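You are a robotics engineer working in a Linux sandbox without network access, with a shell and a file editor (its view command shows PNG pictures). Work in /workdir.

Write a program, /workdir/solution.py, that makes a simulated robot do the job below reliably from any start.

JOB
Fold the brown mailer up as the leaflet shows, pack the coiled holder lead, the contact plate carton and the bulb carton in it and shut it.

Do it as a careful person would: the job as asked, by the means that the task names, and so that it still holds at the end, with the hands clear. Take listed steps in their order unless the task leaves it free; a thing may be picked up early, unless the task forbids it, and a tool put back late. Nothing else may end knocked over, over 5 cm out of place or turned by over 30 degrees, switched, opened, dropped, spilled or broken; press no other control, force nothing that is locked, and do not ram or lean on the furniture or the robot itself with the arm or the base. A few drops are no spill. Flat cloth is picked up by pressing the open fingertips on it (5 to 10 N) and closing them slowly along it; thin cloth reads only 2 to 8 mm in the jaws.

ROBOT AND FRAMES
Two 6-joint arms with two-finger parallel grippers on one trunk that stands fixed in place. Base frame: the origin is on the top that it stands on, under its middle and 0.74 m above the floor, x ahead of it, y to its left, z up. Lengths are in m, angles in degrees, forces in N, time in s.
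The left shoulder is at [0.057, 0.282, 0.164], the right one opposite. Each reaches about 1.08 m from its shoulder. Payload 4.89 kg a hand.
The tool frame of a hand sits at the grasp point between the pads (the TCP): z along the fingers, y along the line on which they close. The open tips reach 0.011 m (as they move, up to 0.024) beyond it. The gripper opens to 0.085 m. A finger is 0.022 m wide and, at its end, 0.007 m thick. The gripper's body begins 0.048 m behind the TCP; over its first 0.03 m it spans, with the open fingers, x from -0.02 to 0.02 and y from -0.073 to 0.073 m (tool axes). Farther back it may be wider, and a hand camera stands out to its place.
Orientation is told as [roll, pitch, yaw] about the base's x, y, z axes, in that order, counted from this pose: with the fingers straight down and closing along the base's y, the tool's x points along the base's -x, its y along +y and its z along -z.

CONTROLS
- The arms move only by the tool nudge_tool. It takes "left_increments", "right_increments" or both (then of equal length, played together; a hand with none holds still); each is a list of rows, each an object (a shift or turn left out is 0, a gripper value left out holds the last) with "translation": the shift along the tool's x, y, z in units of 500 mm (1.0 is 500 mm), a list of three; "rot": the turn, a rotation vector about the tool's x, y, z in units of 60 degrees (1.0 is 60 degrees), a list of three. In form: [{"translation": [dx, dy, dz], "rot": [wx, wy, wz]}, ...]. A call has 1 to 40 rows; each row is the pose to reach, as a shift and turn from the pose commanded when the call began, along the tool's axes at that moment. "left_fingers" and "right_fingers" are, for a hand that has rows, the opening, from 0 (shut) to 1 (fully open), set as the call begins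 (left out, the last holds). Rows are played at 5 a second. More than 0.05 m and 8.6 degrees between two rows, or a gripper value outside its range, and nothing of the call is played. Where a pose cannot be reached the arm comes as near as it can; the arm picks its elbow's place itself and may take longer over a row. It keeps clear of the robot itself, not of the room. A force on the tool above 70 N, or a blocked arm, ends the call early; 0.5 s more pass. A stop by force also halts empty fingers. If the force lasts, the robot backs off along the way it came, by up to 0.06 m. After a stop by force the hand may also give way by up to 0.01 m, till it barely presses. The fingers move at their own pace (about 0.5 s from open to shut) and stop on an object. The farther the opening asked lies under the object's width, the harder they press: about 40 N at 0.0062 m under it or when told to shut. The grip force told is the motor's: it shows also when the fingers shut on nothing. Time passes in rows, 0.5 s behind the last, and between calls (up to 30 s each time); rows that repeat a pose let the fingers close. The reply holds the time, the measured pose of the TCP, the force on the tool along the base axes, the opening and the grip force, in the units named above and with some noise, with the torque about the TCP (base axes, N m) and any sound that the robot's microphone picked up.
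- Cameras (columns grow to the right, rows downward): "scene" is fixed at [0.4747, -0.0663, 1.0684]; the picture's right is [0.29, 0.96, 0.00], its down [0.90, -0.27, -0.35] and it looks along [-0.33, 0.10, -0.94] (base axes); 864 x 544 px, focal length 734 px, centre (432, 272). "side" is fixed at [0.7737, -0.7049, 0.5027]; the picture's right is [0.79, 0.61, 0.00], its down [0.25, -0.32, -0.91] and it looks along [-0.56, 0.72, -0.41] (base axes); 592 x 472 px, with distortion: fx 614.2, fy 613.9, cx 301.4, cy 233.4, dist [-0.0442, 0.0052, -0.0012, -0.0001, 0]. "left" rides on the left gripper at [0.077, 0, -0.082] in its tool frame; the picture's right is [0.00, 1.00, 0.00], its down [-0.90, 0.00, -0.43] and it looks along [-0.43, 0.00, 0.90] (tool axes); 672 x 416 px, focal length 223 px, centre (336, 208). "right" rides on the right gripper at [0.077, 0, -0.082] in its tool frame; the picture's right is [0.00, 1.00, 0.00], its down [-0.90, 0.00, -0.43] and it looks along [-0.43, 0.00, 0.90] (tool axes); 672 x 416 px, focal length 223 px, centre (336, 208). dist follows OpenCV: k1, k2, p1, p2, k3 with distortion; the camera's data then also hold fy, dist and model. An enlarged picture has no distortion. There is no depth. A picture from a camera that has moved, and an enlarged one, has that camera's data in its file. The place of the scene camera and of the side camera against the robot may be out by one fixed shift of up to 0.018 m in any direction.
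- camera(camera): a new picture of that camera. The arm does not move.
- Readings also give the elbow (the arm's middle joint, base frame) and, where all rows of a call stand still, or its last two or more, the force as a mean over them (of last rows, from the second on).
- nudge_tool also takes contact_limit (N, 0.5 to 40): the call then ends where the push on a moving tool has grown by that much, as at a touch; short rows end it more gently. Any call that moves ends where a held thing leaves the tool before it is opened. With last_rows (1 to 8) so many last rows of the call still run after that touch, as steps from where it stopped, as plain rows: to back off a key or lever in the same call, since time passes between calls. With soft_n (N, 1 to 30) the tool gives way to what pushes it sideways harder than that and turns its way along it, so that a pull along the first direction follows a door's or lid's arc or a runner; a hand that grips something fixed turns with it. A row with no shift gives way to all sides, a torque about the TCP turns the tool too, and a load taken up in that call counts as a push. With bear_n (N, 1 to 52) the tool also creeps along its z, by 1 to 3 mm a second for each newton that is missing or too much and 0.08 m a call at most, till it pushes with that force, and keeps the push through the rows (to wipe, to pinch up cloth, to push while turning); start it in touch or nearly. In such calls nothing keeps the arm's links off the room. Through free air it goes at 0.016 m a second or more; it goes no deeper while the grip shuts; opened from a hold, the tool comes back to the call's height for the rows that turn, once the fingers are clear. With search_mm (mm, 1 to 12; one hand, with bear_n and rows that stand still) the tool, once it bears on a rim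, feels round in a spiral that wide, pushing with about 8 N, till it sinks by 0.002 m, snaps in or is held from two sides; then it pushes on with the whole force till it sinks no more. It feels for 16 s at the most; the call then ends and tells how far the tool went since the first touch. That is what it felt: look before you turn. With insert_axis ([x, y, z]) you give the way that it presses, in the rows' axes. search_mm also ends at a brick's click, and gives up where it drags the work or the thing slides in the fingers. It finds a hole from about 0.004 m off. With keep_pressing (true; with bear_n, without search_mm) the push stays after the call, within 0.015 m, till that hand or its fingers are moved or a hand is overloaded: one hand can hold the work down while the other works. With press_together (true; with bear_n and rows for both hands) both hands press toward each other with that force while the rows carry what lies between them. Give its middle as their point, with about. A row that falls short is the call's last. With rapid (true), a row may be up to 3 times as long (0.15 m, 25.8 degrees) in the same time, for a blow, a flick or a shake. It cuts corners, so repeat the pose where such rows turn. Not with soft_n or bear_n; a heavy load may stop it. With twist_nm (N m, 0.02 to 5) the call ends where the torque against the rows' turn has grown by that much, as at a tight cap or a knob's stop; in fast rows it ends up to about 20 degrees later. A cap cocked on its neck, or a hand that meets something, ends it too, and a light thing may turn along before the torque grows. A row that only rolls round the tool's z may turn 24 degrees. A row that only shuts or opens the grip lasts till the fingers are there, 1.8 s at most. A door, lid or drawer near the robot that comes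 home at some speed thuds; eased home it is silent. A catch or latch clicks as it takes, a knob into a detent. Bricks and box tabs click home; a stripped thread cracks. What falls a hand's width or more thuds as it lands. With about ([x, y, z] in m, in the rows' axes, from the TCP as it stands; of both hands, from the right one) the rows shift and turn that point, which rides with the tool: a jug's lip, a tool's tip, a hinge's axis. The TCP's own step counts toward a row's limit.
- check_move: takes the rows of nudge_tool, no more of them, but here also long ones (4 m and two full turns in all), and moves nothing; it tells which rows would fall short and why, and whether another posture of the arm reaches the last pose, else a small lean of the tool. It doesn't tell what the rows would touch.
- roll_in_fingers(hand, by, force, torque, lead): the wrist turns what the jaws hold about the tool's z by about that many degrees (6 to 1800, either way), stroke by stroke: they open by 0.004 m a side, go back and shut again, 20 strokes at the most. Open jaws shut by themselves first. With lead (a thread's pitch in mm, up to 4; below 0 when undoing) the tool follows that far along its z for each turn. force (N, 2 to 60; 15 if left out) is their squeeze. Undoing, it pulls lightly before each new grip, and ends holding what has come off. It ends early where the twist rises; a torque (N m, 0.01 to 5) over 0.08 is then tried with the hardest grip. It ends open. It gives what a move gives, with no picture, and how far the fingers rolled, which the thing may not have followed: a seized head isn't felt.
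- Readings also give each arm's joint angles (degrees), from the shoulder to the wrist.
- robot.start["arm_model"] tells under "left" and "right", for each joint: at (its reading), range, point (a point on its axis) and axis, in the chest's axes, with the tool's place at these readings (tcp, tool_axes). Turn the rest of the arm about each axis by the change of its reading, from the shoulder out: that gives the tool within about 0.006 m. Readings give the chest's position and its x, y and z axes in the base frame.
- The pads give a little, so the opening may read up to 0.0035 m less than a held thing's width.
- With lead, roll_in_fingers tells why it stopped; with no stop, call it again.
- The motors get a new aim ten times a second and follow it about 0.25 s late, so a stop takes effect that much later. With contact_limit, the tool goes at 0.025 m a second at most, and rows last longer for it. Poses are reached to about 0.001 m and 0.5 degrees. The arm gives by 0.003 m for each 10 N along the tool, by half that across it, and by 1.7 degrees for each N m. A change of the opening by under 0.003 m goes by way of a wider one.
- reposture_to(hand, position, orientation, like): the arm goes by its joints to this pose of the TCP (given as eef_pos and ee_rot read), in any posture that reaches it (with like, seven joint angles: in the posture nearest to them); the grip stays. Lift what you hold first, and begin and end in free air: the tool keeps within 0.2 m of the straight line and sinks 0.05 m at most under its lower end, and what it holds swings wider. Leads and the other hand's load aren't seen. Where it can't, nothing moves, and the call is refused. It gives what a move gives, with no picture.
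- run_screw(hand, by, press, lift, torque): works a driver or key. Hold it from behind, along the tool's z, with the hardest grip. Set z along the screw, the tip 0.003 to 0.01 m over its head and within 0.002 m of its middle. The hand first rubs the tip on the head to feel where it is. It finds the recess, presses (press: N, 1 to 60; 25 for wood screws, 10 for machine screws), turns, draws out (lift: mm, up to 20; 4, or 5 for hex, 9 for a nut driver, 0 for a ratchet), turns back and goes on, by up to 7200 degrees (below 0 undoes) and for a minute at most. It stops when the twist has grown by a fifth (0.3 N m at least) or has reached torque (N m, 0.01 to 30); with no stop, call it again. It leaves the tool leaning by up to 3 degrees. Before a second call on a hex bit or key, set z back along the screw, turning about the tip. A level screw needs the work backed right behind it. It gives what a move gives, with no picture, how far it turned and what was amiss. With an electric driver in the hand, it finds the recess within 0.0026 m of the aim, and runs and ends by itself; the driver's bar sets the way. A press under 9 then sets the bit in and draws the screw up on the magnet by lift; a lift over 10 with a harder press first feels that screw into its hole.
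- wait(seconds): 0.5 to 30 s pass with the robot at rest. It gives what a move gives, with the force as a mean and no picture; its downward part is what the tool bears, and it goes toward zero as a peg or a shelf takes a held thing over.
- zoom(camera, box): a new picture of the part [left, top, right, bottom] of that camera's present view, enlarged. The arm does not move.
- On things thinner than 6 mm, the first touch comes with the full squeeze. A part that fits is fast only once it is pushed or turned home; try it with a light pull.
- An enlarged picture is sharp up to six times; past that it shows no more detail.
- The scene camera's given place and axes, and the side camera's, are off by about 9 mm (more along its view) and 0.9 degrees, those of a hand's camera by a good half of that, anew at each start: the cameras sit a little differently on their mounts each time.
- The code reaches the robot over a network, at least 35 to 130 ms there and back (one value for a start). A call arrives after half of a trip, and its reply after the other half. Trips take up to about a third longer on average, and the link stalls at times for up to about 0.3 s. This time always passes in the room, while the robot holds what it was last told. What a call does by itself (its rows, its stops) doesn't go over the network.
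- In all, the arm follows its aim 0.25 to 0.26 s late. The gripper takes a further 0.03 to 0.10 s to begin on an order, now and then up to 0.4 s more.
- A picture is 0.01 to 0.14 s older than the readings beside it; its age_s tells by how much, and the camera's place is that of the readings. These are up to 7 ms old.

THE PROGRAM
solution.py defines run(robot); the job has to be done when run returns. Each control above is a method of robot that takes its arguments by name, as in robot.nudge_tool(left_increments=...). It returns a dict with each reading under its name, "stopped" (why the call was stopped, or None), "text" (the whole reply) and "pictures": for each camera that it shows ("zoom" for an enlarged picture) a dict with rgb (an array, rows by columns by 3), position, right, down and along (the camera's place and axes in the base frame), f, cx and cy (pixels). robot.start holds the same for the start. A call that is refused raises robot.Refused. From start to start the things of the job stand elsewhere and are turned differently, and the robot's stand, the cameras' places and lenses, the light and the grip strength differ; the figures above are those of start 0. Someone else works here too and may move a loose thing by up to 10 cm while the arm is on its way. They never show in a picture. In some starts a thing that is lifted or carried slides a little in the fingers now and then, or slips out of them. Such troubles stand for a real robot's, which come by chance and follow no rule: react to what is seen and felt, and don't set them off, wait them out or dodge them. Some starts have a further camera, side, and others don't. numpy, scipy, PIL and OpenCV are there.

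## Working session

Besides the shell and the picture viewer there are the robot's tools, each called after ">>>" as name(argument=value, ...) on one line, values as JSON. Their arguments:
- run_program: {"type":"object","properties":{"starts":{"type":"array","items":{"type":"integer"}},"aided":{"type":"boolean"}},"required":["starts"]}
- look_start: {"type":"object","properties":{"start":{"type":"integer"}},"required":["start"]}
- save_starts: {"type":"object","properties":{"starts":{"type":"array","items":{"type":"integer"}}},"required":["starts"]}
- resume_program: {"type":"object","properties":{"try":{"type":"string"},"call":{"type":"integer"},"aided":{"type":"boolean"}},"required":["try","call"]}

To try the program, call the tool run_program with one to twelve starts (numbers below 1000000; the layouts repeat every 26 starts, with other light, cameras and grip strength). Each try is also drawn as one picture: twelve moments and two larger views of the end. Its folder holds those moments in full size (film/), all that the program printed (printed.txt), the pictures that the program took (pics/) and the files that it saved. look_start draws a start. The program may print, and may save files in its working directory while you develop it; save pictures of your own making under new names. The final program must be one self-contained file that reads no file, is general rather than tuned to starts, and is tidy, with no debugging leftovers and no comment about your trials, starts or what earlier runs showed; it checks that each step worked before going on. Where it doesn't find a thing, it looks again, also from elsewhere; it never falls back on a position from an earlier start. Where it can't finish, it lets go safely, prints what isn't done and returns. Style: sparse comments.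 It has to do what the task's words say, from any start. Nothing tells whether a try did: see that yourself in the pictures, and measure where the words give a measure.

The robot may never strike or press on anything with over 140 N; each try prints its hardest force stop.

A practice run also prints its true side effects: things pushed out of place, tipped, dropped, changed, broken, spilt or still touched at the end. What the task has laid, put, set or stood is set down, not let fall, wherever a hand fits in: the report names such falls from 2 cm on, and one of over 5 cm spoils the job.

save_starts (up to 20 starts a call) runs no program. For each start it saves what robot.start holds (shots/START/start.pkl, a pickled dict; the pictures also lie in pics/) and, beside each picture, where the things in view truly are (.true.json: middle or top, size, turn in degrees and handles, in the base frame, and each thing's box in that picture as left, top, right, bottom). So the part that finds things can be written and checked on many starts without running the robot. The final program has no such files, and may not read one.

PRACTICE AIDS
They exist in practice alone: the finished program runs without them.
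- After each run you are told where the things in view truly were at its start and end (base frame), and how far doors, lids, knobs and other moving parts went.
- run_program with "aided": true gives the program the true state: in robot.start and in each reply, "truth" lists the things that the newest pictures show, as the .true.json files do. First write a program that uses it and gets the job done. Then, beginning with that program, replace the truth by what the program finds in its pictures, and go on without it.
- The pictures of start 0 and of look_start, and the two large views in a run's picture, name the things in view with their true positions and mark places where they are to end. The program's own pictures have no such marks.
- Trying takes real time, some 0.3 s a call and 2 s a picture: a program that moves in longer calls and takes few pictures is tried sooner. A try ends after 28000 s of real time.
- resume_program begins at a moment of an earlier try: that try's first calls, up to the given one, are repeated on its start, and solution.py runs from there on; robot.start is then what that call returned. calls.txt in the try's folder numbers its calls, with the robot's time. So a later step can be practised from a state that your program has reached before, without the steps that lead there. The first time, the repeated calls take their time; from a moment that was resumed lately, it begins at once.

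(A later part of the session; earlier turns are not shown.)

View /tmp/m0.png

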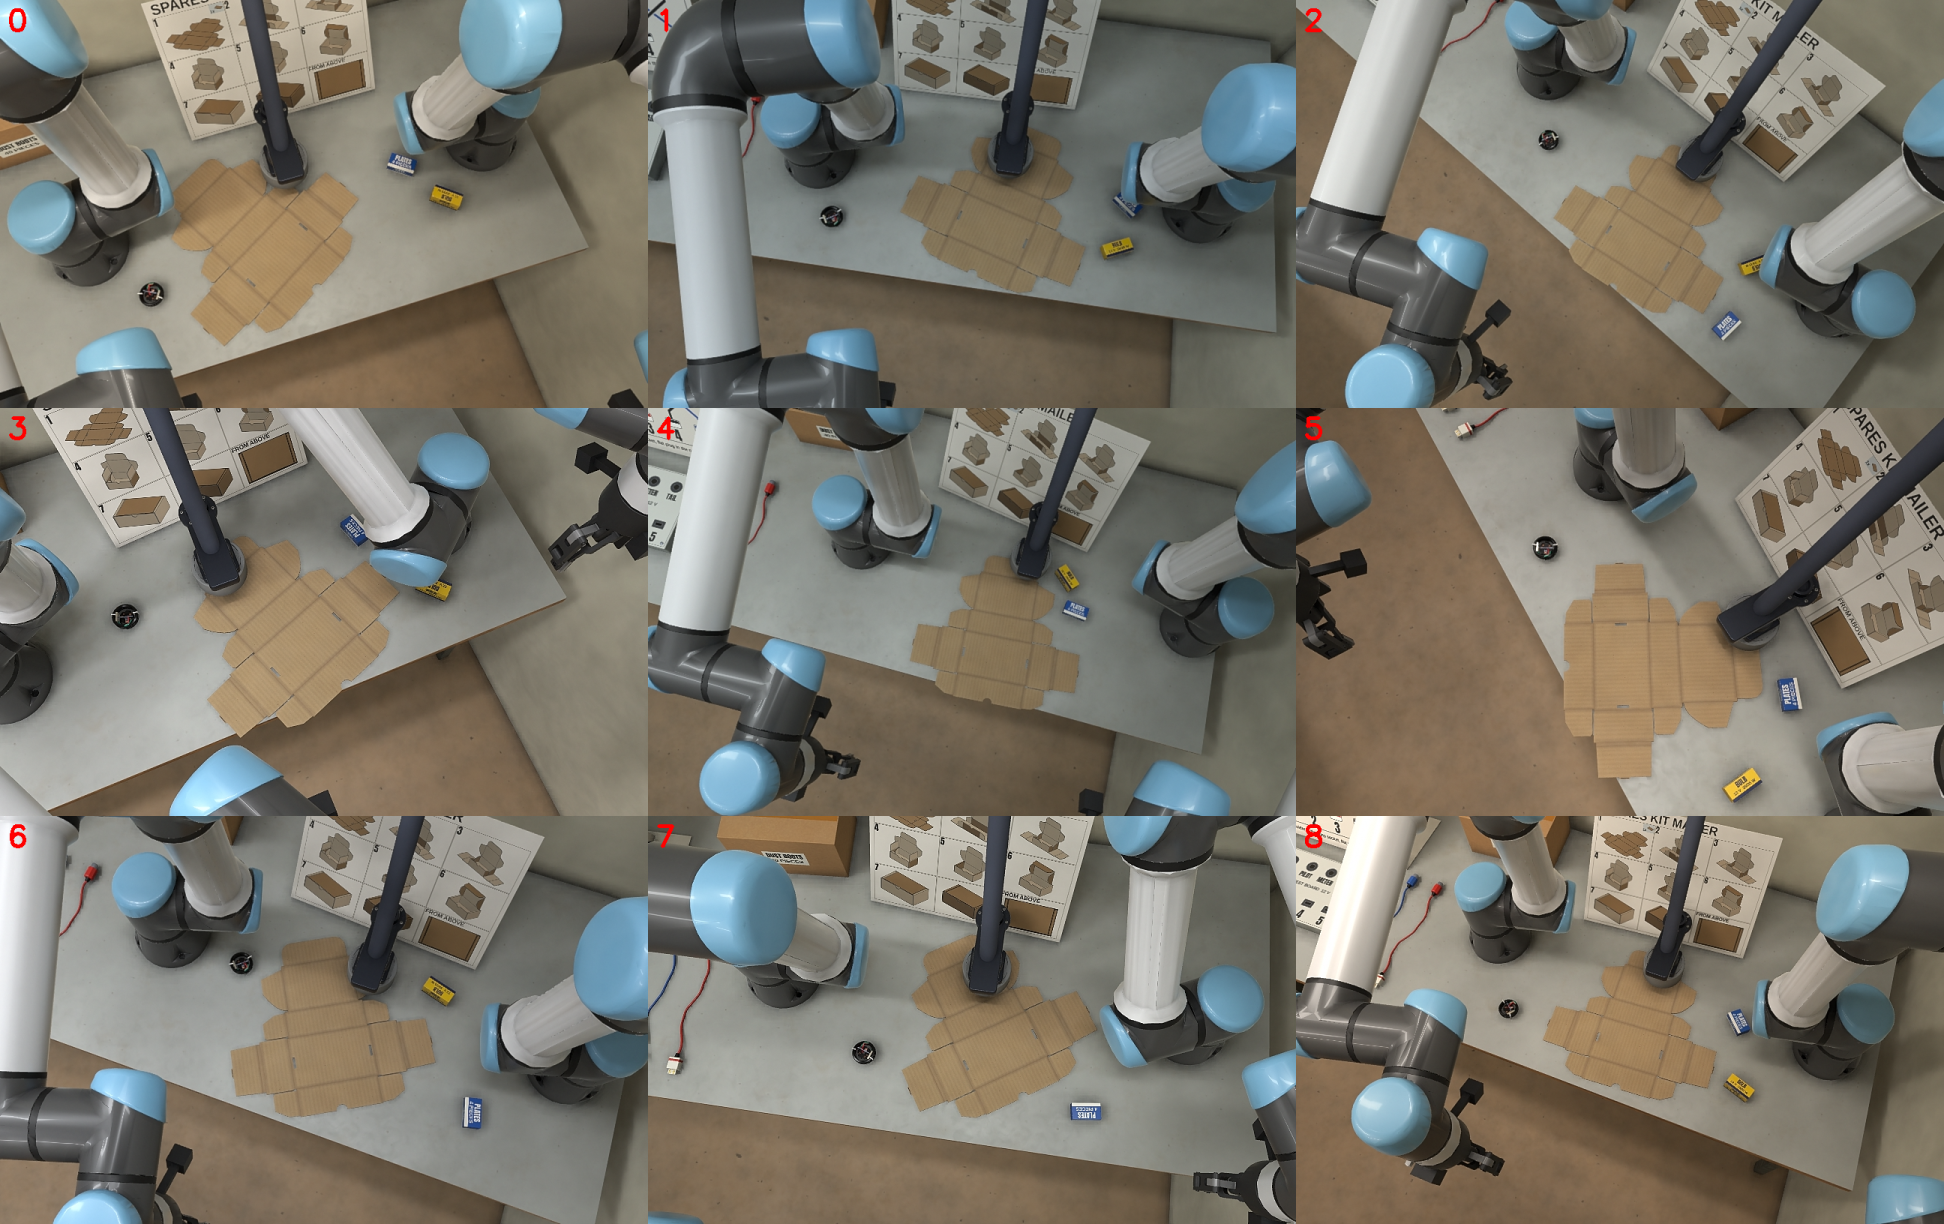

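View /tmp/m1.png

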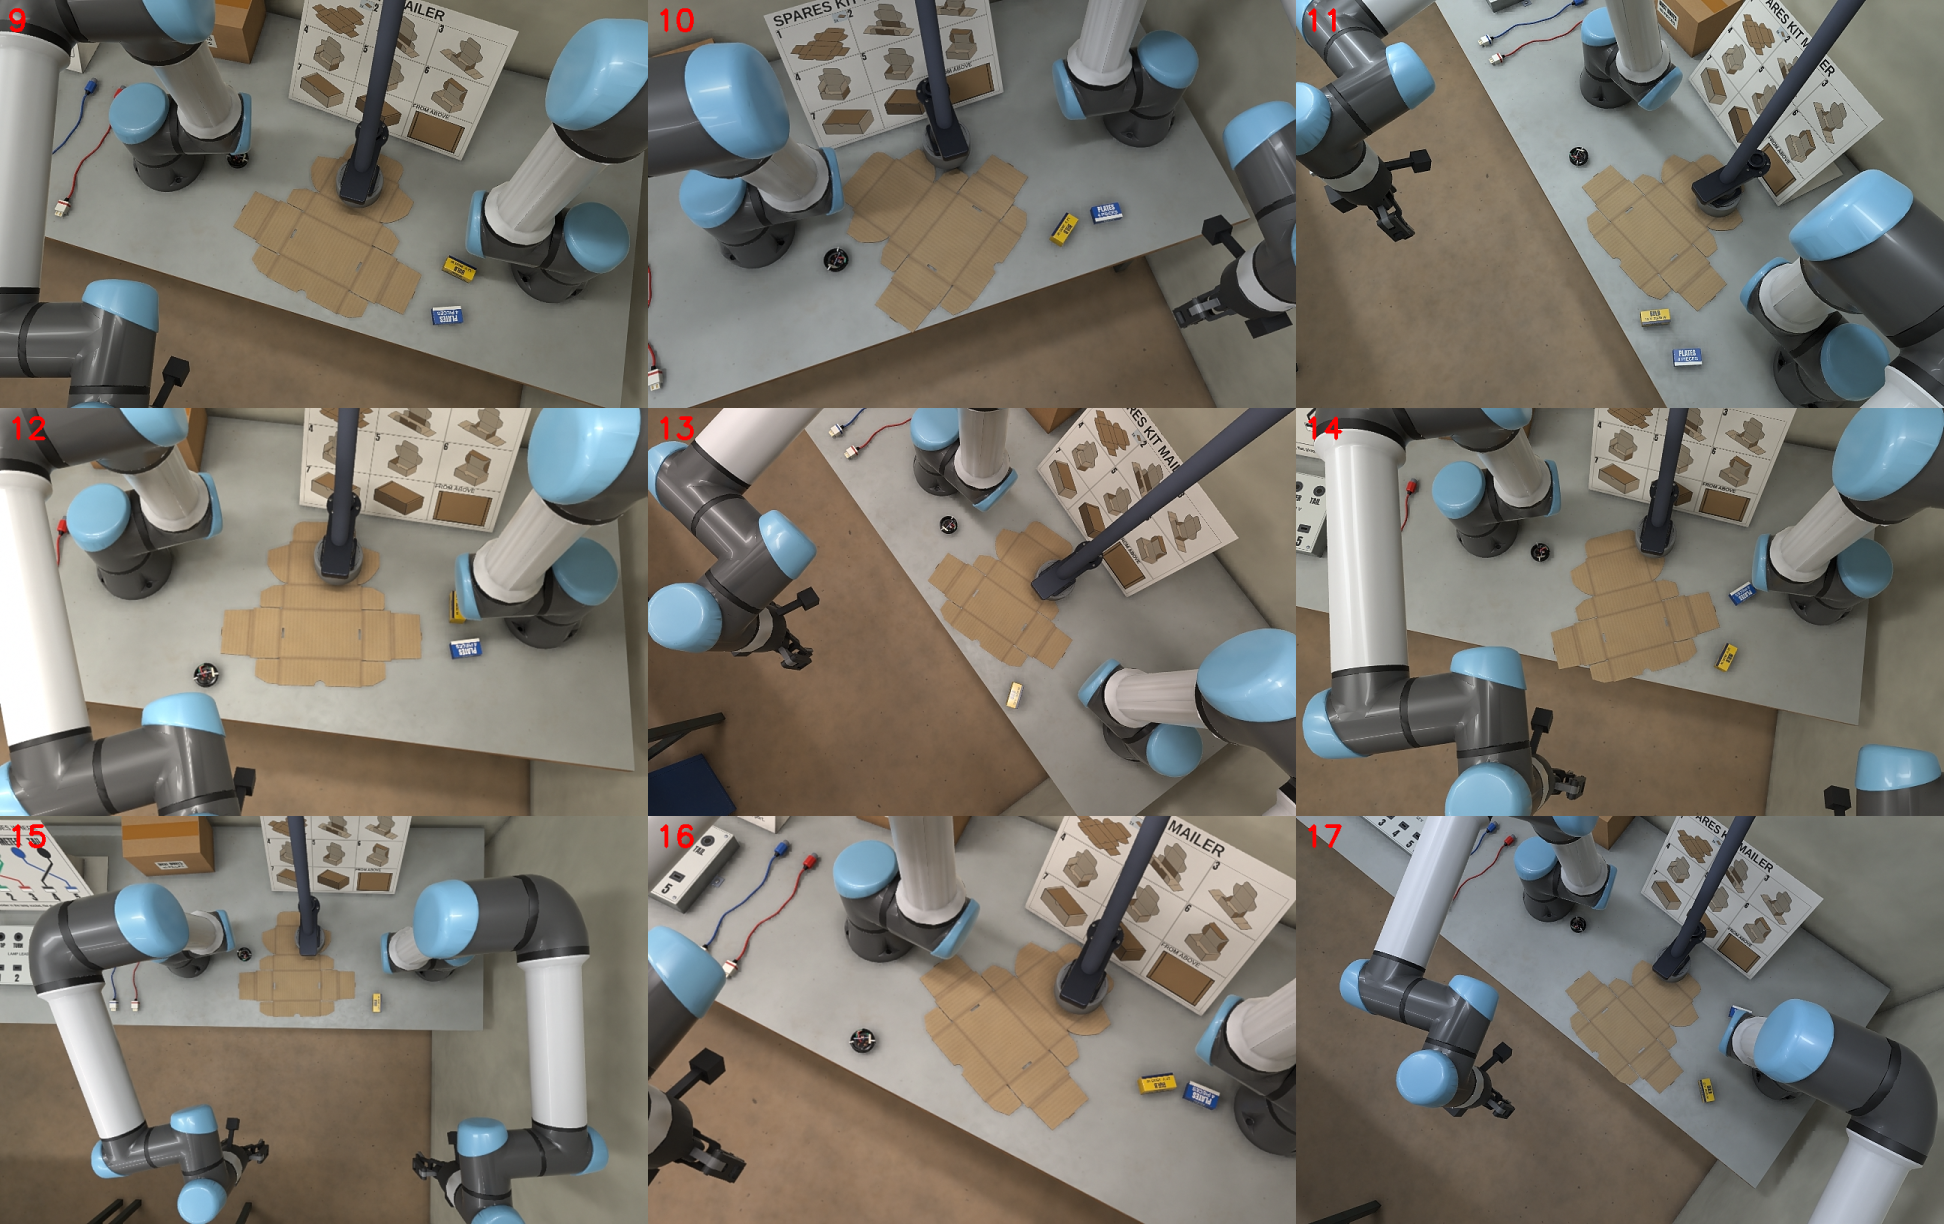

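View /tmp/m2.png

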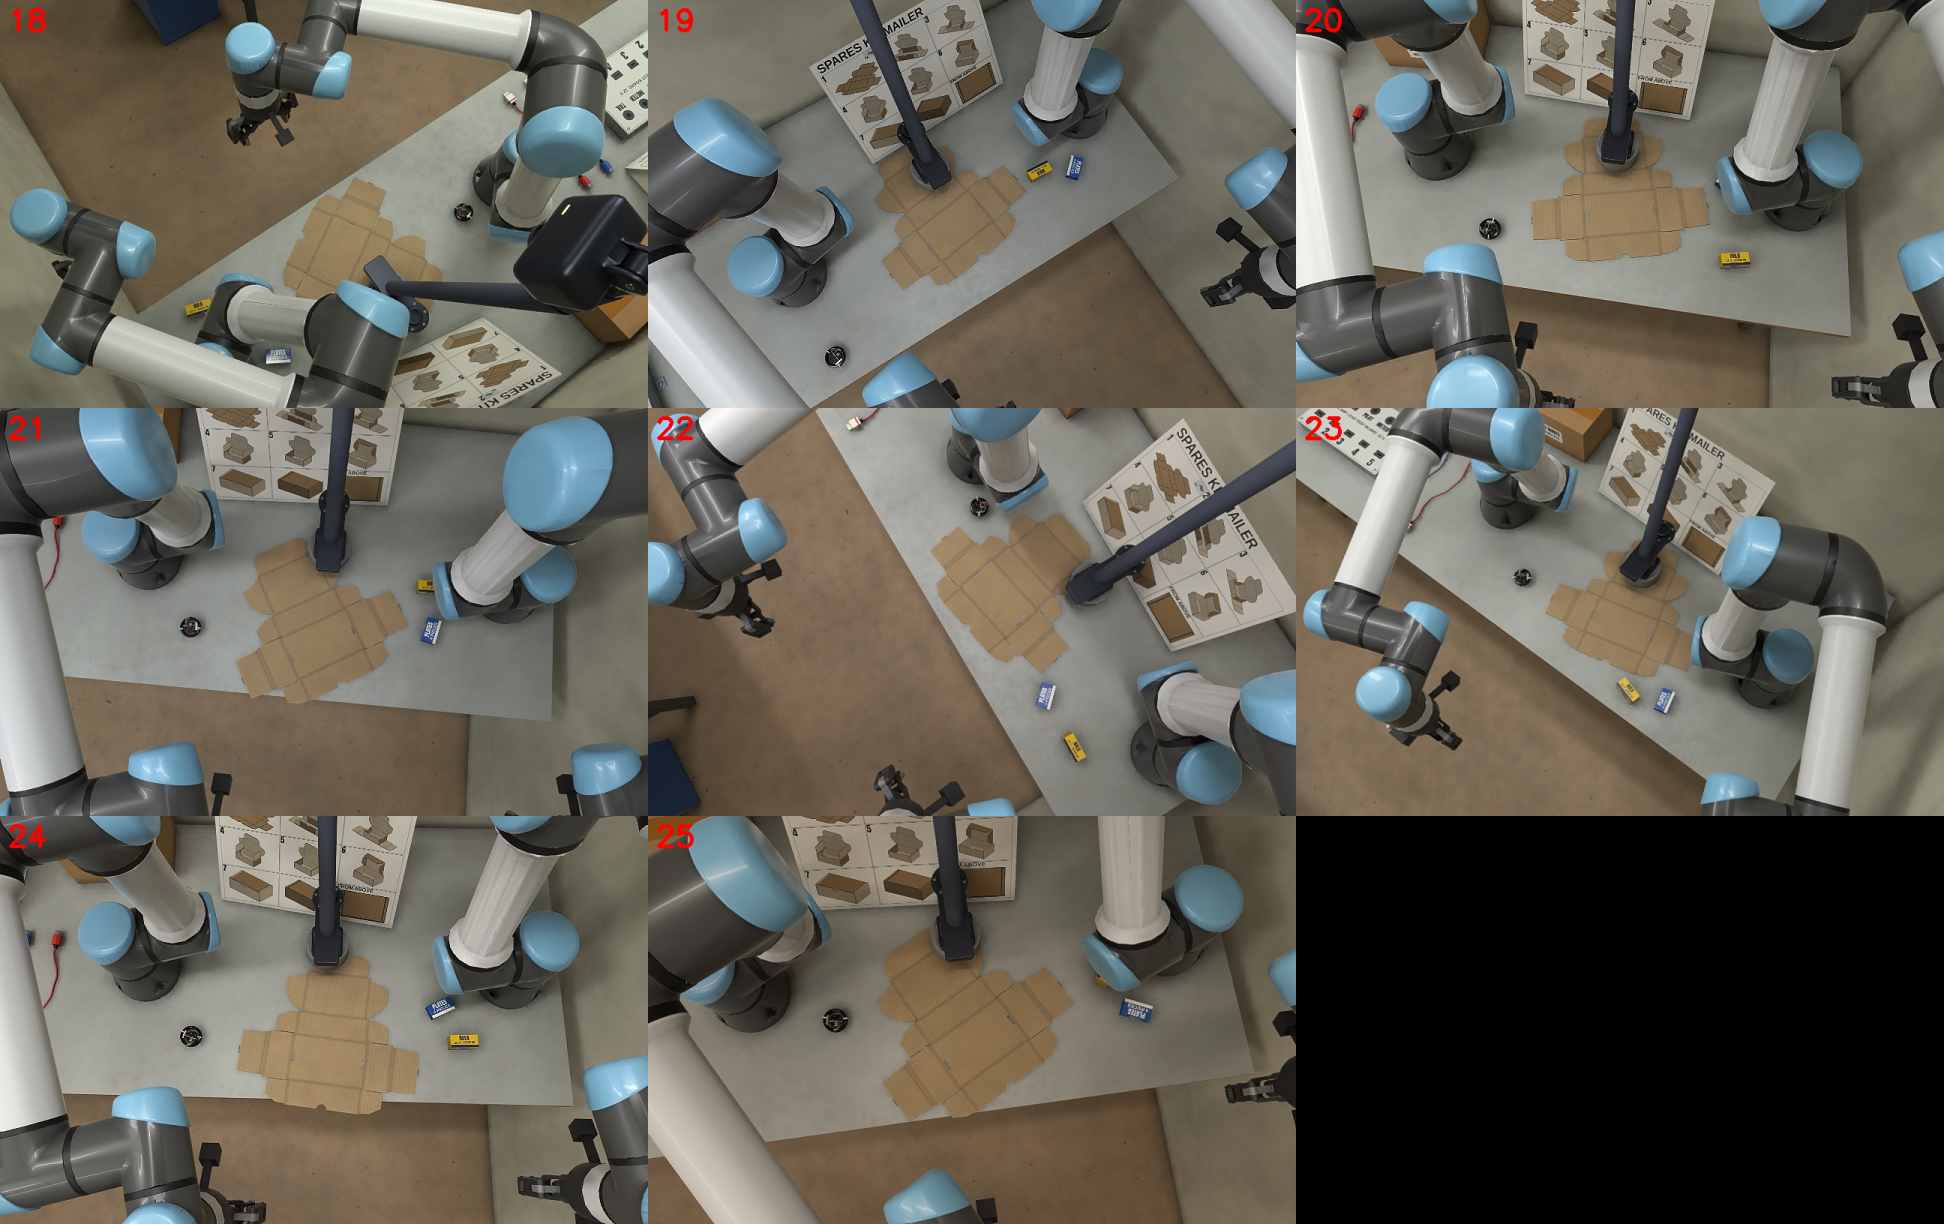

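```bash
cd /workdir; cat > solution.py <<'E'
def run(robot):
    print(robot.start.get('truth'))
    for cam,box in [('scene',[180,0,510,200]),('side',[70,60,250,280]),('scene',[220,200,490,470]),('side',[70,220,330,380]),('scene',[330,130,430,270]),('side',[120,150,260,280])]:
        r=robot.zoom(camera=cam,box=box)
        print(r['text'], {k:v['rgb'].shape for k,v in r['pictures'].items()})
E
```

```text
(no output)
```

>>> run_program(starts=[0], aided=true)

```text
start 0: the program ran to its end; ended at 1 s after 6 calls; force stops 0; side effects: none; picture: runs/003_start0/film.png
truly, at the start (base frame, m): brown mailer middle [0.179, -0.065, 0.002], turned 122.0 degrees; coiled holder lead middle [0.187, -0.32, 0.009], turned 152.0 degrees; brown mailer inside top [0.176, -0.068, 0.003], turned 122.0 degrees; contact plate carton middle [0.07, 0.237, 0.01], turned 53.0 degrees; bulb carton middle [0.168, 0.298, 0.014], turned -129.0 degrees; brown mailer left front ear middle [0.299, -0.112, 0.002], turned to -0.0 degrees (shut 90.0, open 0.0); brown mailer left inner wall middle [0.27, -0.212, 0.002], turned to -0.0 degrees (shut 90.0, open 0.0); brown mailer left wall top middle [0.254, -0.186, 0.002], turned to -0.0 degrees (shut 90.0, open 0.0); brown mailer left outer wall middle [0.238, -0.16, 0.002], turned to -0.0 degrees (shut 90.0, open 0.0); brown mailer front wall middle [0.246, -0.024, 0.002], turned to 0.0 degrees (shut 90.0, open 0.0)
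truly, at the end (base frame, m): brown mailer middle [0.179, -0.065, 0.002], turned 122.0 degrees; coiled holder lead middle [0.187, -0.32, 0.009], turned 152.0 degrees; brown mailer inside top [0.176, -0.068, 0.003], turned 122.0 degrees; contact plate carton middle [0.07, 0.237, 0.01], turned 53.0 degrees; bulb carton middle [0.168, 0.298, 0.014], turned -129.0 degrees; brown mailer left front ear middle [0.299, -0.112, 0.002], turned to -0.0 degrees (shut 90.0, open 0.0); brown mailer left inner wall middle [0.27, -0.212, 0.002], turned to -0.0 degrees (shut 90.0, open 0.0); brown mailer left wall top middle [0.254, -0.186, 0.002], turned to -0.0 degrees (shut 90.0, open 0.0); brown mailer left outer wall middle [0.238, -0.16, 0.002], turned to -0.0 degrees (shut 90.0, open 0.0); brown mailer front wall middle [0.246, -0.024, 0.002], turned to 0.0 degrees (shut 90.0, open 0.0)
truly, parts that move: brown mailer left front ear turns from 90 (shut) to 0 (open) degrees: -0 at the start, -0 to -0 on the way, -0 at the end; brown mailer left inner wall turns from 90 (shut) to 0 (open) degrees: -0 at the start, -0 to -0 on the way, -0 at the end; brown mailer left wall top turns from 90 (shut) to 0 (open) degrees: -0 at the start, -0 to -0 on the way, -0 at the end; brown mailer left outer wall turns from 90 (shut) to 0 (open) degrees: -0 at the start, -0 to -0 on the way, -0 at the end; brown mailer front wall turns from 90 (shut) to 0 (open) degrees: 0 at the start, 0 to 0 on the way, 0 at the end
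[{'name': 'brown mailer', 'centre': [0.179, -0.065, 0.002], 'size': [0.166, 0.103, 0.003], 'yaw': 122.0, 'tilt': 0, 'foot_top_z': [0.0, 0.003]}, {'name': 'coiled holder lead', 'centre': [0.187, -0.32, 0.009], 'size': [0.048, 0.047, 0.018], 'yaw': 152.0, 'tilt': 0, 'foot_top_z': [0.0, 0.018]}, {'name': 'brown mailer inside', 'top': [0.176, -0.068, 0.003], 'size': [0.122, 0.076], 'yaw': 122.0}, {'name': 'contact plate carton', 'centre': [0.07, 0.237, 0.01], 'size': [0.056, 0.032, 0.02], 'yaw': 53.0, 'tilt': 0, 'foot_top_z': [0.0, 0.02]}, {'name': 'bulb carton', 'centre': [0.168, 0.298, 0.014], 'size': [0.06, 0.028, 0.028], 'yaw': -129.0, 'tilt': 0, 'foot_top_z': [0.0, 0.028]}, {'name': 'brown mailer left front ear', 'centre': [0.299, -0.112, 0.002], 'handles': [[0.305, -0.128, 0.002]], 'moves': 'turns', 'axis': [-0.85, -0.52, 0.0], 'pivot': [0.289, -0.092, 0.002], 'now': -0.0, 'shut_open': [90.0, 0.0]}, {'name': 'brown mailer left inner wall', 'centre': [0.27, -0.212, 0.002], 'handles': [[0.28, -0.228, 0.002]], 'moves': 'turns', 'axis': [-0.85, -0.52, 0.0], 'pivot': [0.256, -0.189, 0.002], 'now': -0.0, 'shut_open': [90.0, 0.0]}, {'name': 'brown mailer left wall top', 'centre': [0.254, -0.186, 0.002], 'moves': 'turns', 'axis': [-0.85, -0.52, 0.0], 'pivot': [0.252, -0.183, 0.002], 'now': -0.0, 'shut_open': [90.0, 0.0]}, {'name': 'brown mailer left outer wall', 'centre': [0.238, -0.16, 0.002], 'moves': 'turns', 'axis': [-0.85, -0.52, 0.0], 'pivot': [0.223, -0.136, 0.002], 'now': -0.0, 'shut_open': [90.0, 0.0]}, {'name': 'brown mailer front wall', 'centre': [0.246, -0.024, 0.002], 'moves': 'turns', 'axis': [0.52, -0.85, 0.0], 'pivot': [0.223, -0.038, 0.002], 'now': 0.0, 'shut_open': [90.0, 0.0]}]
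2.62 times; it has an f, cx and cy of its own {'zoom': (544, 864, 3)}
2.15 times; it has an f, cx and cy of its own {'zoom': (476, 592, 3)}
2.01 times; it has an f, cx and cy of its own {'zoom': (544, 864, 3)}
2.26 times; it has an f, cx and cy of its own {'zoom': (476, 592, 3)}
3.89 times; it has an f, cx and cy of its own {'zoom': (544, 864, 3)}
3.65 times; it has an f, cx and cy of its own {'zoom': (476, 592, 3)}
```

```bash
cd /workdir; ls -R runs/003_start0; cat runs/003_start0/calls.txt
```

```text
runs/003_start0:
calls.txt
film
film.png
pics
printed.txt
solution.py

runs/003_start0/film:
00_0s.png
01_0s.png
02_0s.png
03_0s.png
04_0s.png
05_0s.png
06_1s.png
07_1s.png
08_1s.png
09_1s.png
10_1s.png
11_1s.png

runs/003_start0/pics:
000_left.json
000_left.png
000_right.json
000_right.png
000_scene.json
000_scene.png
000_side.json
000_side.png
001_zoom.json
001_zoom.png
002_zoom.json
002_zoom.png
003_zoom.json
003_zoom.png
004_zoom.json
004_zoom.png
005_zoom.json
005_zoom.png
006_zoom.json
006_zoom.png
1 0.1 s zoom
2 0.2 s zoom
3 0.3 s zoom
4 0.4 s zoom
5 0.5 s zoom
6 0.6 s zoom
```

View /workdir/runs/003_start0/pics/001_zoom.png

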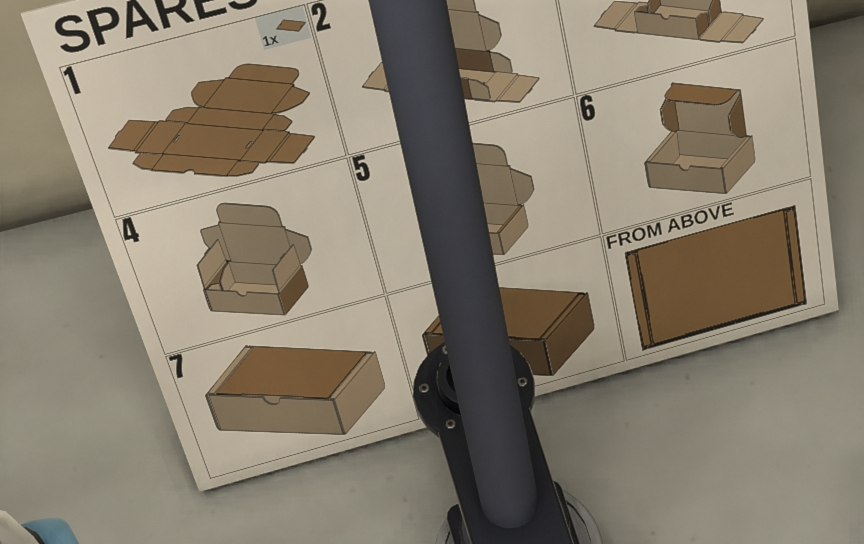

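View /workdir/runs/003_start0/pics/003_zoom.png

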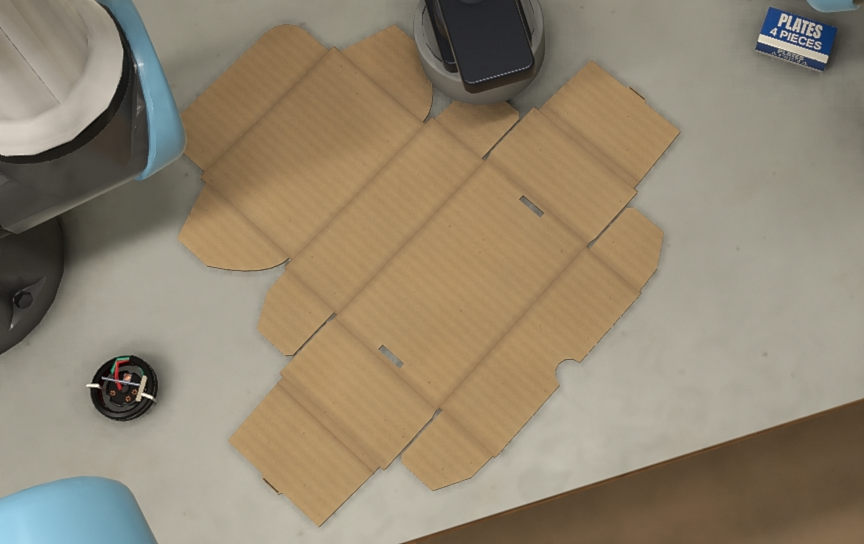

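View /workdir/runs/003_start0/pics/006_zoom.png

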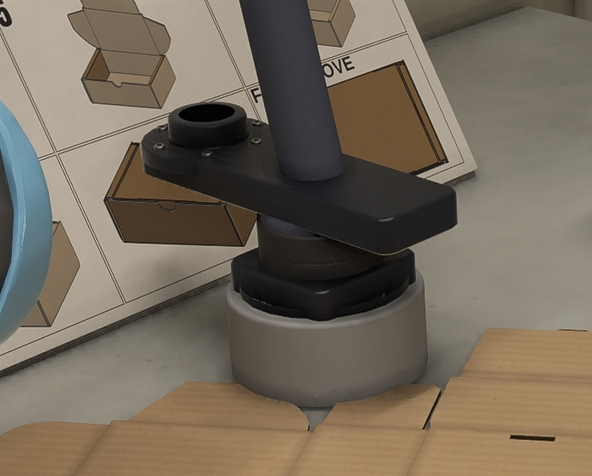

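View /workdir/runs/003_start0/film.png

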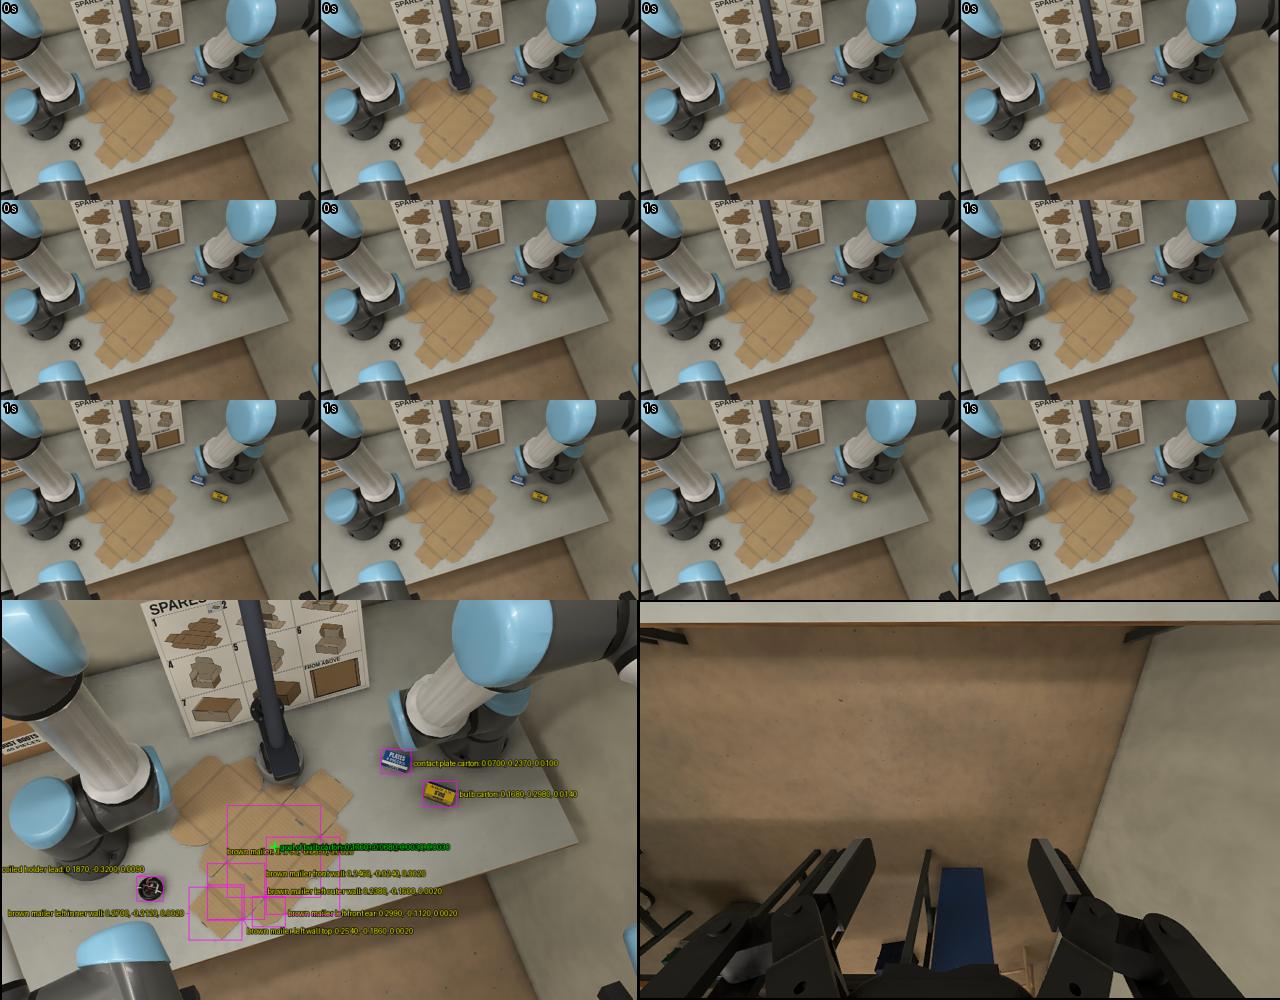

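```bash
mkdir -p /workdir/dev; cd /workdir; cat > dev/lib.py <<'E'
import math
import numpy as np
import cv2
from scipy.spatial.transform import Rotation as Rot

R0 = np.diag([-1.0, 1.0, -1.0])
UP = np.array([0.0, 0.0, 1.0])
HANDS = ('left', 'right')


def vec(*a):
    return np.array(a, float)


def unit(v):
    v = np.asarray(v, float)
    return v / np.linalg.norm(v)


def turn(axis, deg):
    return Rot.from_rotvec(unit(axis) * math.radians(deg)).as_matrix()


def axes(z, x):
    z = unit(z)
    x = unit(np.asarray(x, float) - z * np.dot(x, z))
    return np.column_stack([x, np.cross(z, x), z])


def rpy(R):
    return [float(a) for a in Rot.from_matrix(R @ R0).as_euler('xyz', degrees=True)]


class Bot:
    def __init__(self, robot):
        self.robot = robot
        self.last = robot.start
        self.cmd = {h: self.pose(h) for h in HANDS}
        self.n = 0

    def pose(self, h):
        r = self.last
        return vec(*r[h + '_eef_pos']), Rot.from_euler('xyz', r[h + '_ee_rot'], degrees=True).as_matrix() @ R0

    def force(self, h):
        return vec(*self.last[h + '_force'])

    def call(self, name, **kw):
        r = getattr(self.robot, name)(**kw)
        self.n += 1
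        if 'left_eef_pos' in r:
            self.last = r
        return r

    def sync(self, h):
        self.cmd[h] = self.pose(h)

    def rows(self, h, poses):
        p0, Q = self.cmd[h]
        return [{'translation': [float(a) for a in Q.T @ (p - p0) / 0.5],
                 'rot': [float(a) for a in Rot.from_matrix(Q.T @ R).as_rotvec(degrees=True) / 60]} for p, R in poses]

    def play(self, paths, fingers=None, step=0.04, ang=8.0, **kw):
        hs = list(paths)
        n = max(len(paths[h]) for h in hs)
        way = {h: [self.cmd[h]] + list(paths[h]) + [paths[h][-1]] * (n - len(paths[h])) for h in hs}
        fine = {h: [] for h in hs}
        for i in range(n):
            k = 1
            for h in hs:
                (p, R), (q, S) = way[h][i], way[h][i + 1]
                k = max(k, math.ceil(np.linalg.norm(q - p) / step), math.ceil(math.degrees(Rot.from_matrix(R.T @ S).magnitude()) / ang))
            for h in hs:
                (p, R), (q, S) = way[h][i], way[h][i + 1]
                w = Rot.from_matrix(R.T @ S).as_rotvec()
                fine[h] += [(p + (q - p) * j / k, R @ Rot.from_rotvec(w * j / k).as_matrix()) for j in range(1, k + 1)]
        total = len(fine[hs[0]])
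        i = 0
        while i < total:
            j = min(total, i + 40)
            for h in hs:
                for k in range(i + 1, j):
                    if Rot.from_matrix(self.cmd[h][1].T @ fine[h][k][1]).magnitude() > 2.6:
                        j = k
                        break
            args = dict(kw)
            for h in hs:
                args[h + '_increments'] = self.rows(h, fine[h][i:j])
                if fingers and h in fingers and i == 0:
                    args[h + '_fingers'] = float(np.clip(fingers[h] / 0.085, 0, 1))
            r = self.call('nudge_tool', **args)
            for h in hs:
                self.cmd[h] = fine[h][j - 1]
            if r['stopped']:
                for h in hs:
                    self.sync(h)
                break
            i = j
        return r

    def go(self, h, *poses, grip=None, **kw):
        return self.play({h: list(poses)}, None if grip is None else {h: grip}, **kw)

    def grip(self, h, w, n=2):
        return self.go(h, *[self.cmd[h]] * n, grip=w)

    def jump(self, h, p, R, like=None):
        kw = {} if like is None else {'like': [float(a) for a in like]}
        r = self.call('reposture_to', hand=h, position=[float(a) for a in p], orientation=rpy(R), **kw)
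        self.cmd[h] = (np.array(p, float), R)
        return r

    def look(self, cam):
        return self.call('camera', camera=cam)['pictures'][cam]

    def zoom(self, cam, box):
        return self.call('zoom', camera=cam, box=[int(a) for a in box])['pictures']['zoom']
E
cat > dev/mk.sh <<'E'
#!/bin/bash
# usage: mk.sh parts...  -> solution.py
cd /workdir/dev; cat "$@" > ../solution.py; python3 -m py_compile ../solution.py && echo built
E
chmod +x dev/mk.sh
cat > dev/e1.py <<'E'


def run(robot):
    b = Bot(robot)
    T = {t['name']: t for t in robot.start['truth']}
    c = vec(*T['brown mailer']['centre'])
    D = -UP
    R = axes(D, [0, -1, 0])
    r = b.go('right', (vec(0.35, -0.12, 0.25), R))
    print(r['text']); print(list(r.keys()), list(r['pictures']))
    R = axes(turn([1,0,0], -25.5) @ D, [0, -1, 0])
    for p in ([0.18, -0.08, 0.16], [0.10,-0.14,0.1], [0.24,-0.15,0.08], [0.22,0.0,0.08]):
        r = b.go('right', (vec(*p) - R @ vec(0.077,0,0), R))
        print(r['stopped'], r['right_eef_pos'], r['right_joint angles'], list(r['pictures']))
        pic = b.look('right')
        print(pic['position'], pic['along'])
E
dev/mk.sh lib.py e1.py
```

```text
built
```

>>> run_program(starts=[0], aided=true)

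```text
start 0: the program ran to its end; ended at 10 s after 9 calls; force stops 0; side effects: none; picture: runs/004_start0/film.png
truly, at the start (base frame, m): brown mailer middle [0.179, -0.065, 0.002], turned 122.0 degrees; coiled holder lead middle [0.187, -0.32, 0.009], turned 152.0 degrees; brown mailer inside top [0.176, -0.068, 0.003], turned 122.0 degrees; contact plate carton middle [0.07, 0.237, 0.01], turned 53.0 degrees; bulb carton middle [0.168, 0.298, 0.014], turned -129.0 degrees; brown mailer left front ear middle [0.299, -0.112, 0.002], turned to -0.0 degrees (shut 90.0, open 0.0); brown mailer left inner wall middle [0.27, -0.212, 0.002], turned to -0.0 degrees (shut 90.0, open 0.0); brown mailer left wall top middle [0.254, -0.186, 0.002], turned to -0.0 degrees (shut 90.0, open 0.0); brown mailer left outer wall middle [0.238, -0.16, 0.002], turned to -0.0 degrees (shut 90.0, open 0.0); brown mailer front wall middle [0.246, -0.024, 0.002], turned to 0.0 degrees (shut 90.0, open 0.0)
truly, at the end (base frame, m): brown mailer middle [0.179, -0.065, 0.002], turned 122.0 degrees; coiled holder lead middle [0.187, -0.32, 0.009], turned 152.0 degrees; brown mailer inside top [0.176, -0.068, 0.003], turned 122.0 degrees; contact plate carton middle [0.07, 0.237, 0.01], turned 53.0 degrees; bulb carton middle [0.168, 0.298, 0.014], turned -129.0 degrees; brown mailer right front ear middle [0.192, 0.062, 0.002], turned to -0.0 degrees (shut 90.0, open 0.0); brown mailer front wall middle [0.246, -0.024, 0.002], turned to 0.0 degrees (shut 90.0, open 0.0); brown mailer right outer wall middle [0.121, 0.029, 0.002], turned to -0.0 degrees (shut 90.0, open 0.0); brown mailer right wall top middle [0.105, 0.055, 0.002], turned to -0.0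 degrees (shut 90.0, open 0.0); brown mailer right inner wall middle [0.089, 0.081, 0.002], turned to -0.0 degrees (shut 90.0, open 0.0); brown mailer right back ear middle [0.06, -0.019, 0.002], turned to 0.0 degrees (shut 90.0, open 0.0); brown mailer left front ear middle [0.299, -0.112, 0.002], turned to -0.0 degrees (shut 90.0, open 0.0); brown mailer back wall middle [0.112, -0.107, 0.002], turned to -0.0 degrees (shut 90.0, open 0.0); brown mailer left outer wall middle [0.238, -0.16, 0.002], turned to -0.0 degrees (shut 90.0, open 0.0); brown mailer left wall top middle [0.254, -0.186, 0.002], turned to -0.0 degrees (shut 90.0, open 0.0); brown mailer right lid wing middle [-0.002, -0.07, 0.002], turned to 0.0 degrees (shut 90.0, open 0.0)
truly, parts that move: brown mailer left front ear turns from 90 (shut) to 0 (open) degrees: -0 at the start, -0 to -0 on the way, -0 at the end; brown mailer left inner wall turns from 90 (shut) to 0 (open) degrees: -0 at the start, -0 to -0 on the way, -0 at the end; brown mailer left wall top turns from 90 (shut) to 0 (open) degrees: -0 at the start, -0 to -0 on the way, -0 at the end; brown mailer left outer wall turns from 90 (shut) to 0 (open) degrees: -0 at the start, -0 to -0 on the way, -0 at the end; brown mailer front wall turns from 90 (shut) to 0 (open) degrees: 0 at the start, 0 to 0 on the way, 0 at the end; brown mailer left back ear turns from 90 (shut) to 0 (open) degrees: 0 at the start, 0 to 0 on the way, 0 at the end; brown mailer back wall turns from 90 (shut) to 0 (open) degrees: -0 at the start, -0 to -0 on the way, -0 at the end; brown mailer right front ear turns from 90 (shut) to 0 (open) degrees: -0 at the start, -0 to -0 on the way, -0 at the end
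time_s: 3.1
left_eef_pos: [0.6642, 0.2732, 0.2889]
left_ee_rot: [0.0, 0.0, 0.0]
left_force: [0.0, 0.0, -0.5]
left_moment: [-0.01, 0.0, 0.03]
left_opening: 0.0852
left_grip_force: 0.1
left_joint angles: [1.2, 16.0, 0.0, 80.0, 96.1, 90.0, 1.2]
left_elbow: [0.1783, 0.4126, 0.5727]
right_eef_pos: [0.3509, -0.1212, 0.2492]
right_ee_rot: [-0.1, 0.1, 90.1]
right_force: [-0.5, -0.4, 1.3]
right_moment: [0.02, 0.05, -0.02]
right_opening: 0.0851
right_grip_force: 0.0
right_joint angles: [27.1, -11.8, 0.0, 114.9, 103.2, 90.1, -63.0]
right_elbow: [-0.0225, -0.4505, 0.5819]
right joints allow a turn about the tool's z of: [230.0, -110.0]
chest position: [-0.0001, 0.0, 0.1639]
chest axes: [[1.0, 0.0, 0.0], [0.0, 1.0, 0.0], [0.0, 0.0, 1.0]]
['stopped', 'text', 'time_s', 'left_eef_pos', 'left_ee_rot', 'left_force', 'left_moment', 'left_opening', 'left_grip_force', 'left_joint angles', 'left_elbow', 'right_eef_pos', 'right_ee_rot', 'right_force', 'right_moment', 'right_opening', 'right_grip_force', 'right_joint angles', 'right_elbow', "right joints allow a turn about the tool's z of", 'chest position', 'chest axes', 'truth', 'pictures'] []
None [0.1821, -0.0092, 0.128] [62.1, 10.9, 0.0, 109.1, 97.2, 101.8, -25.6] []
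[ 0.1822 -0.0439  0.2344] [ 9.e-04 -7.e-04 -1.e+00]
None [0.098, -0.0698, 0.0698] [68.2, 6.6, 0.0, 124.5, 107.4, 99.4, -19.9] []
[ 0.0981 -0.1051  0.1757] [ 2.1e-03  9.0e-04 -1.0e+00]
None [0.2402, -0.0799, 0.0496] [51.7, 12.0, 0.0, 122.8, 114.4, 105.5, -35.6] []
[ 0.2403 -0.1151  0.1557] [-8.e-04  8.e-04 -1.e+00]
None [0.2235, 0.0731, 0.048] [62.3, 27.9, 0.0, 98.9, 103.8, 101.8, -25.5] []
[0.2238 0.0381 0.154 ] [ 0.0011 -0.0018 -1.    ]
```

```bash
cd /workdir/runs/004_start0/pics; ls; python3 -c "
import cv2,numpy as np,glob
f=sorted(x for x in glob.glob('*_right.png') if not x.startswith('000'))
im=[cv2.imread(x) for x in f]
cv2.imwrite('/tmp/a.png',np.vstack([np.hstack(im[:2]),np.hstack(im[2:4])]))"
```

```text
000_left.json
000_left.png
000_right.json
000_right.png
000_scene.json
000_scene.png
000_side.json
000_side.png
004_right.json
004_right.png
006_right.json
006_right.png
008_right.json
008_right.png
010_right.json
010_right.png
```

View /tmp/a.png

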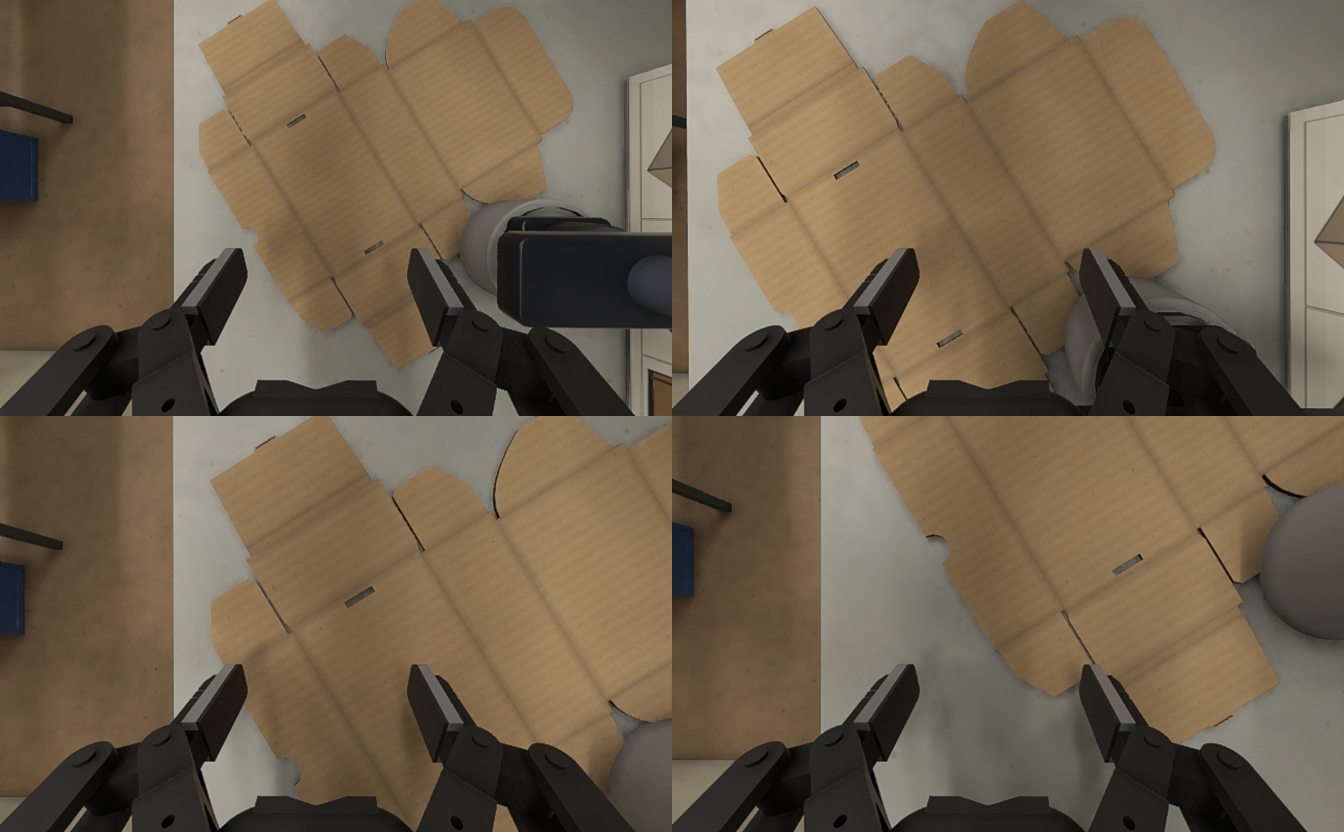

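```bash
cd /workdir; cat > dev/e1.py <<'E'


def run(robot):
    import pickle
    b = Bot(robot)
    T = {t['name']: t for t in robot.start['truth']}
    c = vec(*T['brown mailer']['centre'])
    D = -UP
    R = axes(D, [0, -1, 0])
    r = b.go('right', (vec(0.35, -0.12, 0.25), R))
    R = axes(turn([1,0,0], -25.5) @ D, [0, -1, 0])
    r = b.go('right', (vec(0.18,0.03,0.25), R))
    out=[]
    for p in ([0.17, -0.04, 0.26],):
        r = b.go('right', (vec(*p) - R @ vec(0.077,0,-0.082), R))
        r = b.call('camera', camera='right')
        for t in r['truth']: T[t['name']] = t
        out.append(r['pictures']['right'])
        for box in ([150,0,400,160],[330,0,580,160],[150,120,400,280],[330,120,580,280]):
            out.append(b.zoom('right', box))
    r = b.call('camera', camera='scene')
    for t in r['truth']: T[t['name']] = t
    r = b.go('right', (vec(0.45, -0.2, 0.25), axes(D,[0,-1,0])))
    for box in ([220,200,490,470],[220,200,350,340],[330,200,490,340],[240,330,400,470]):
        r = b.call('zoom', camera='scene', box=box)
        out.append(r['pictures']['zoom'])
        for t in r.get('truth',[]): T[t['name']] = t
    pickle.dump((T,out), open('d.pkl','wb'))
E
dev/mk.sh lib.py e1.py
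```

```text
built
```

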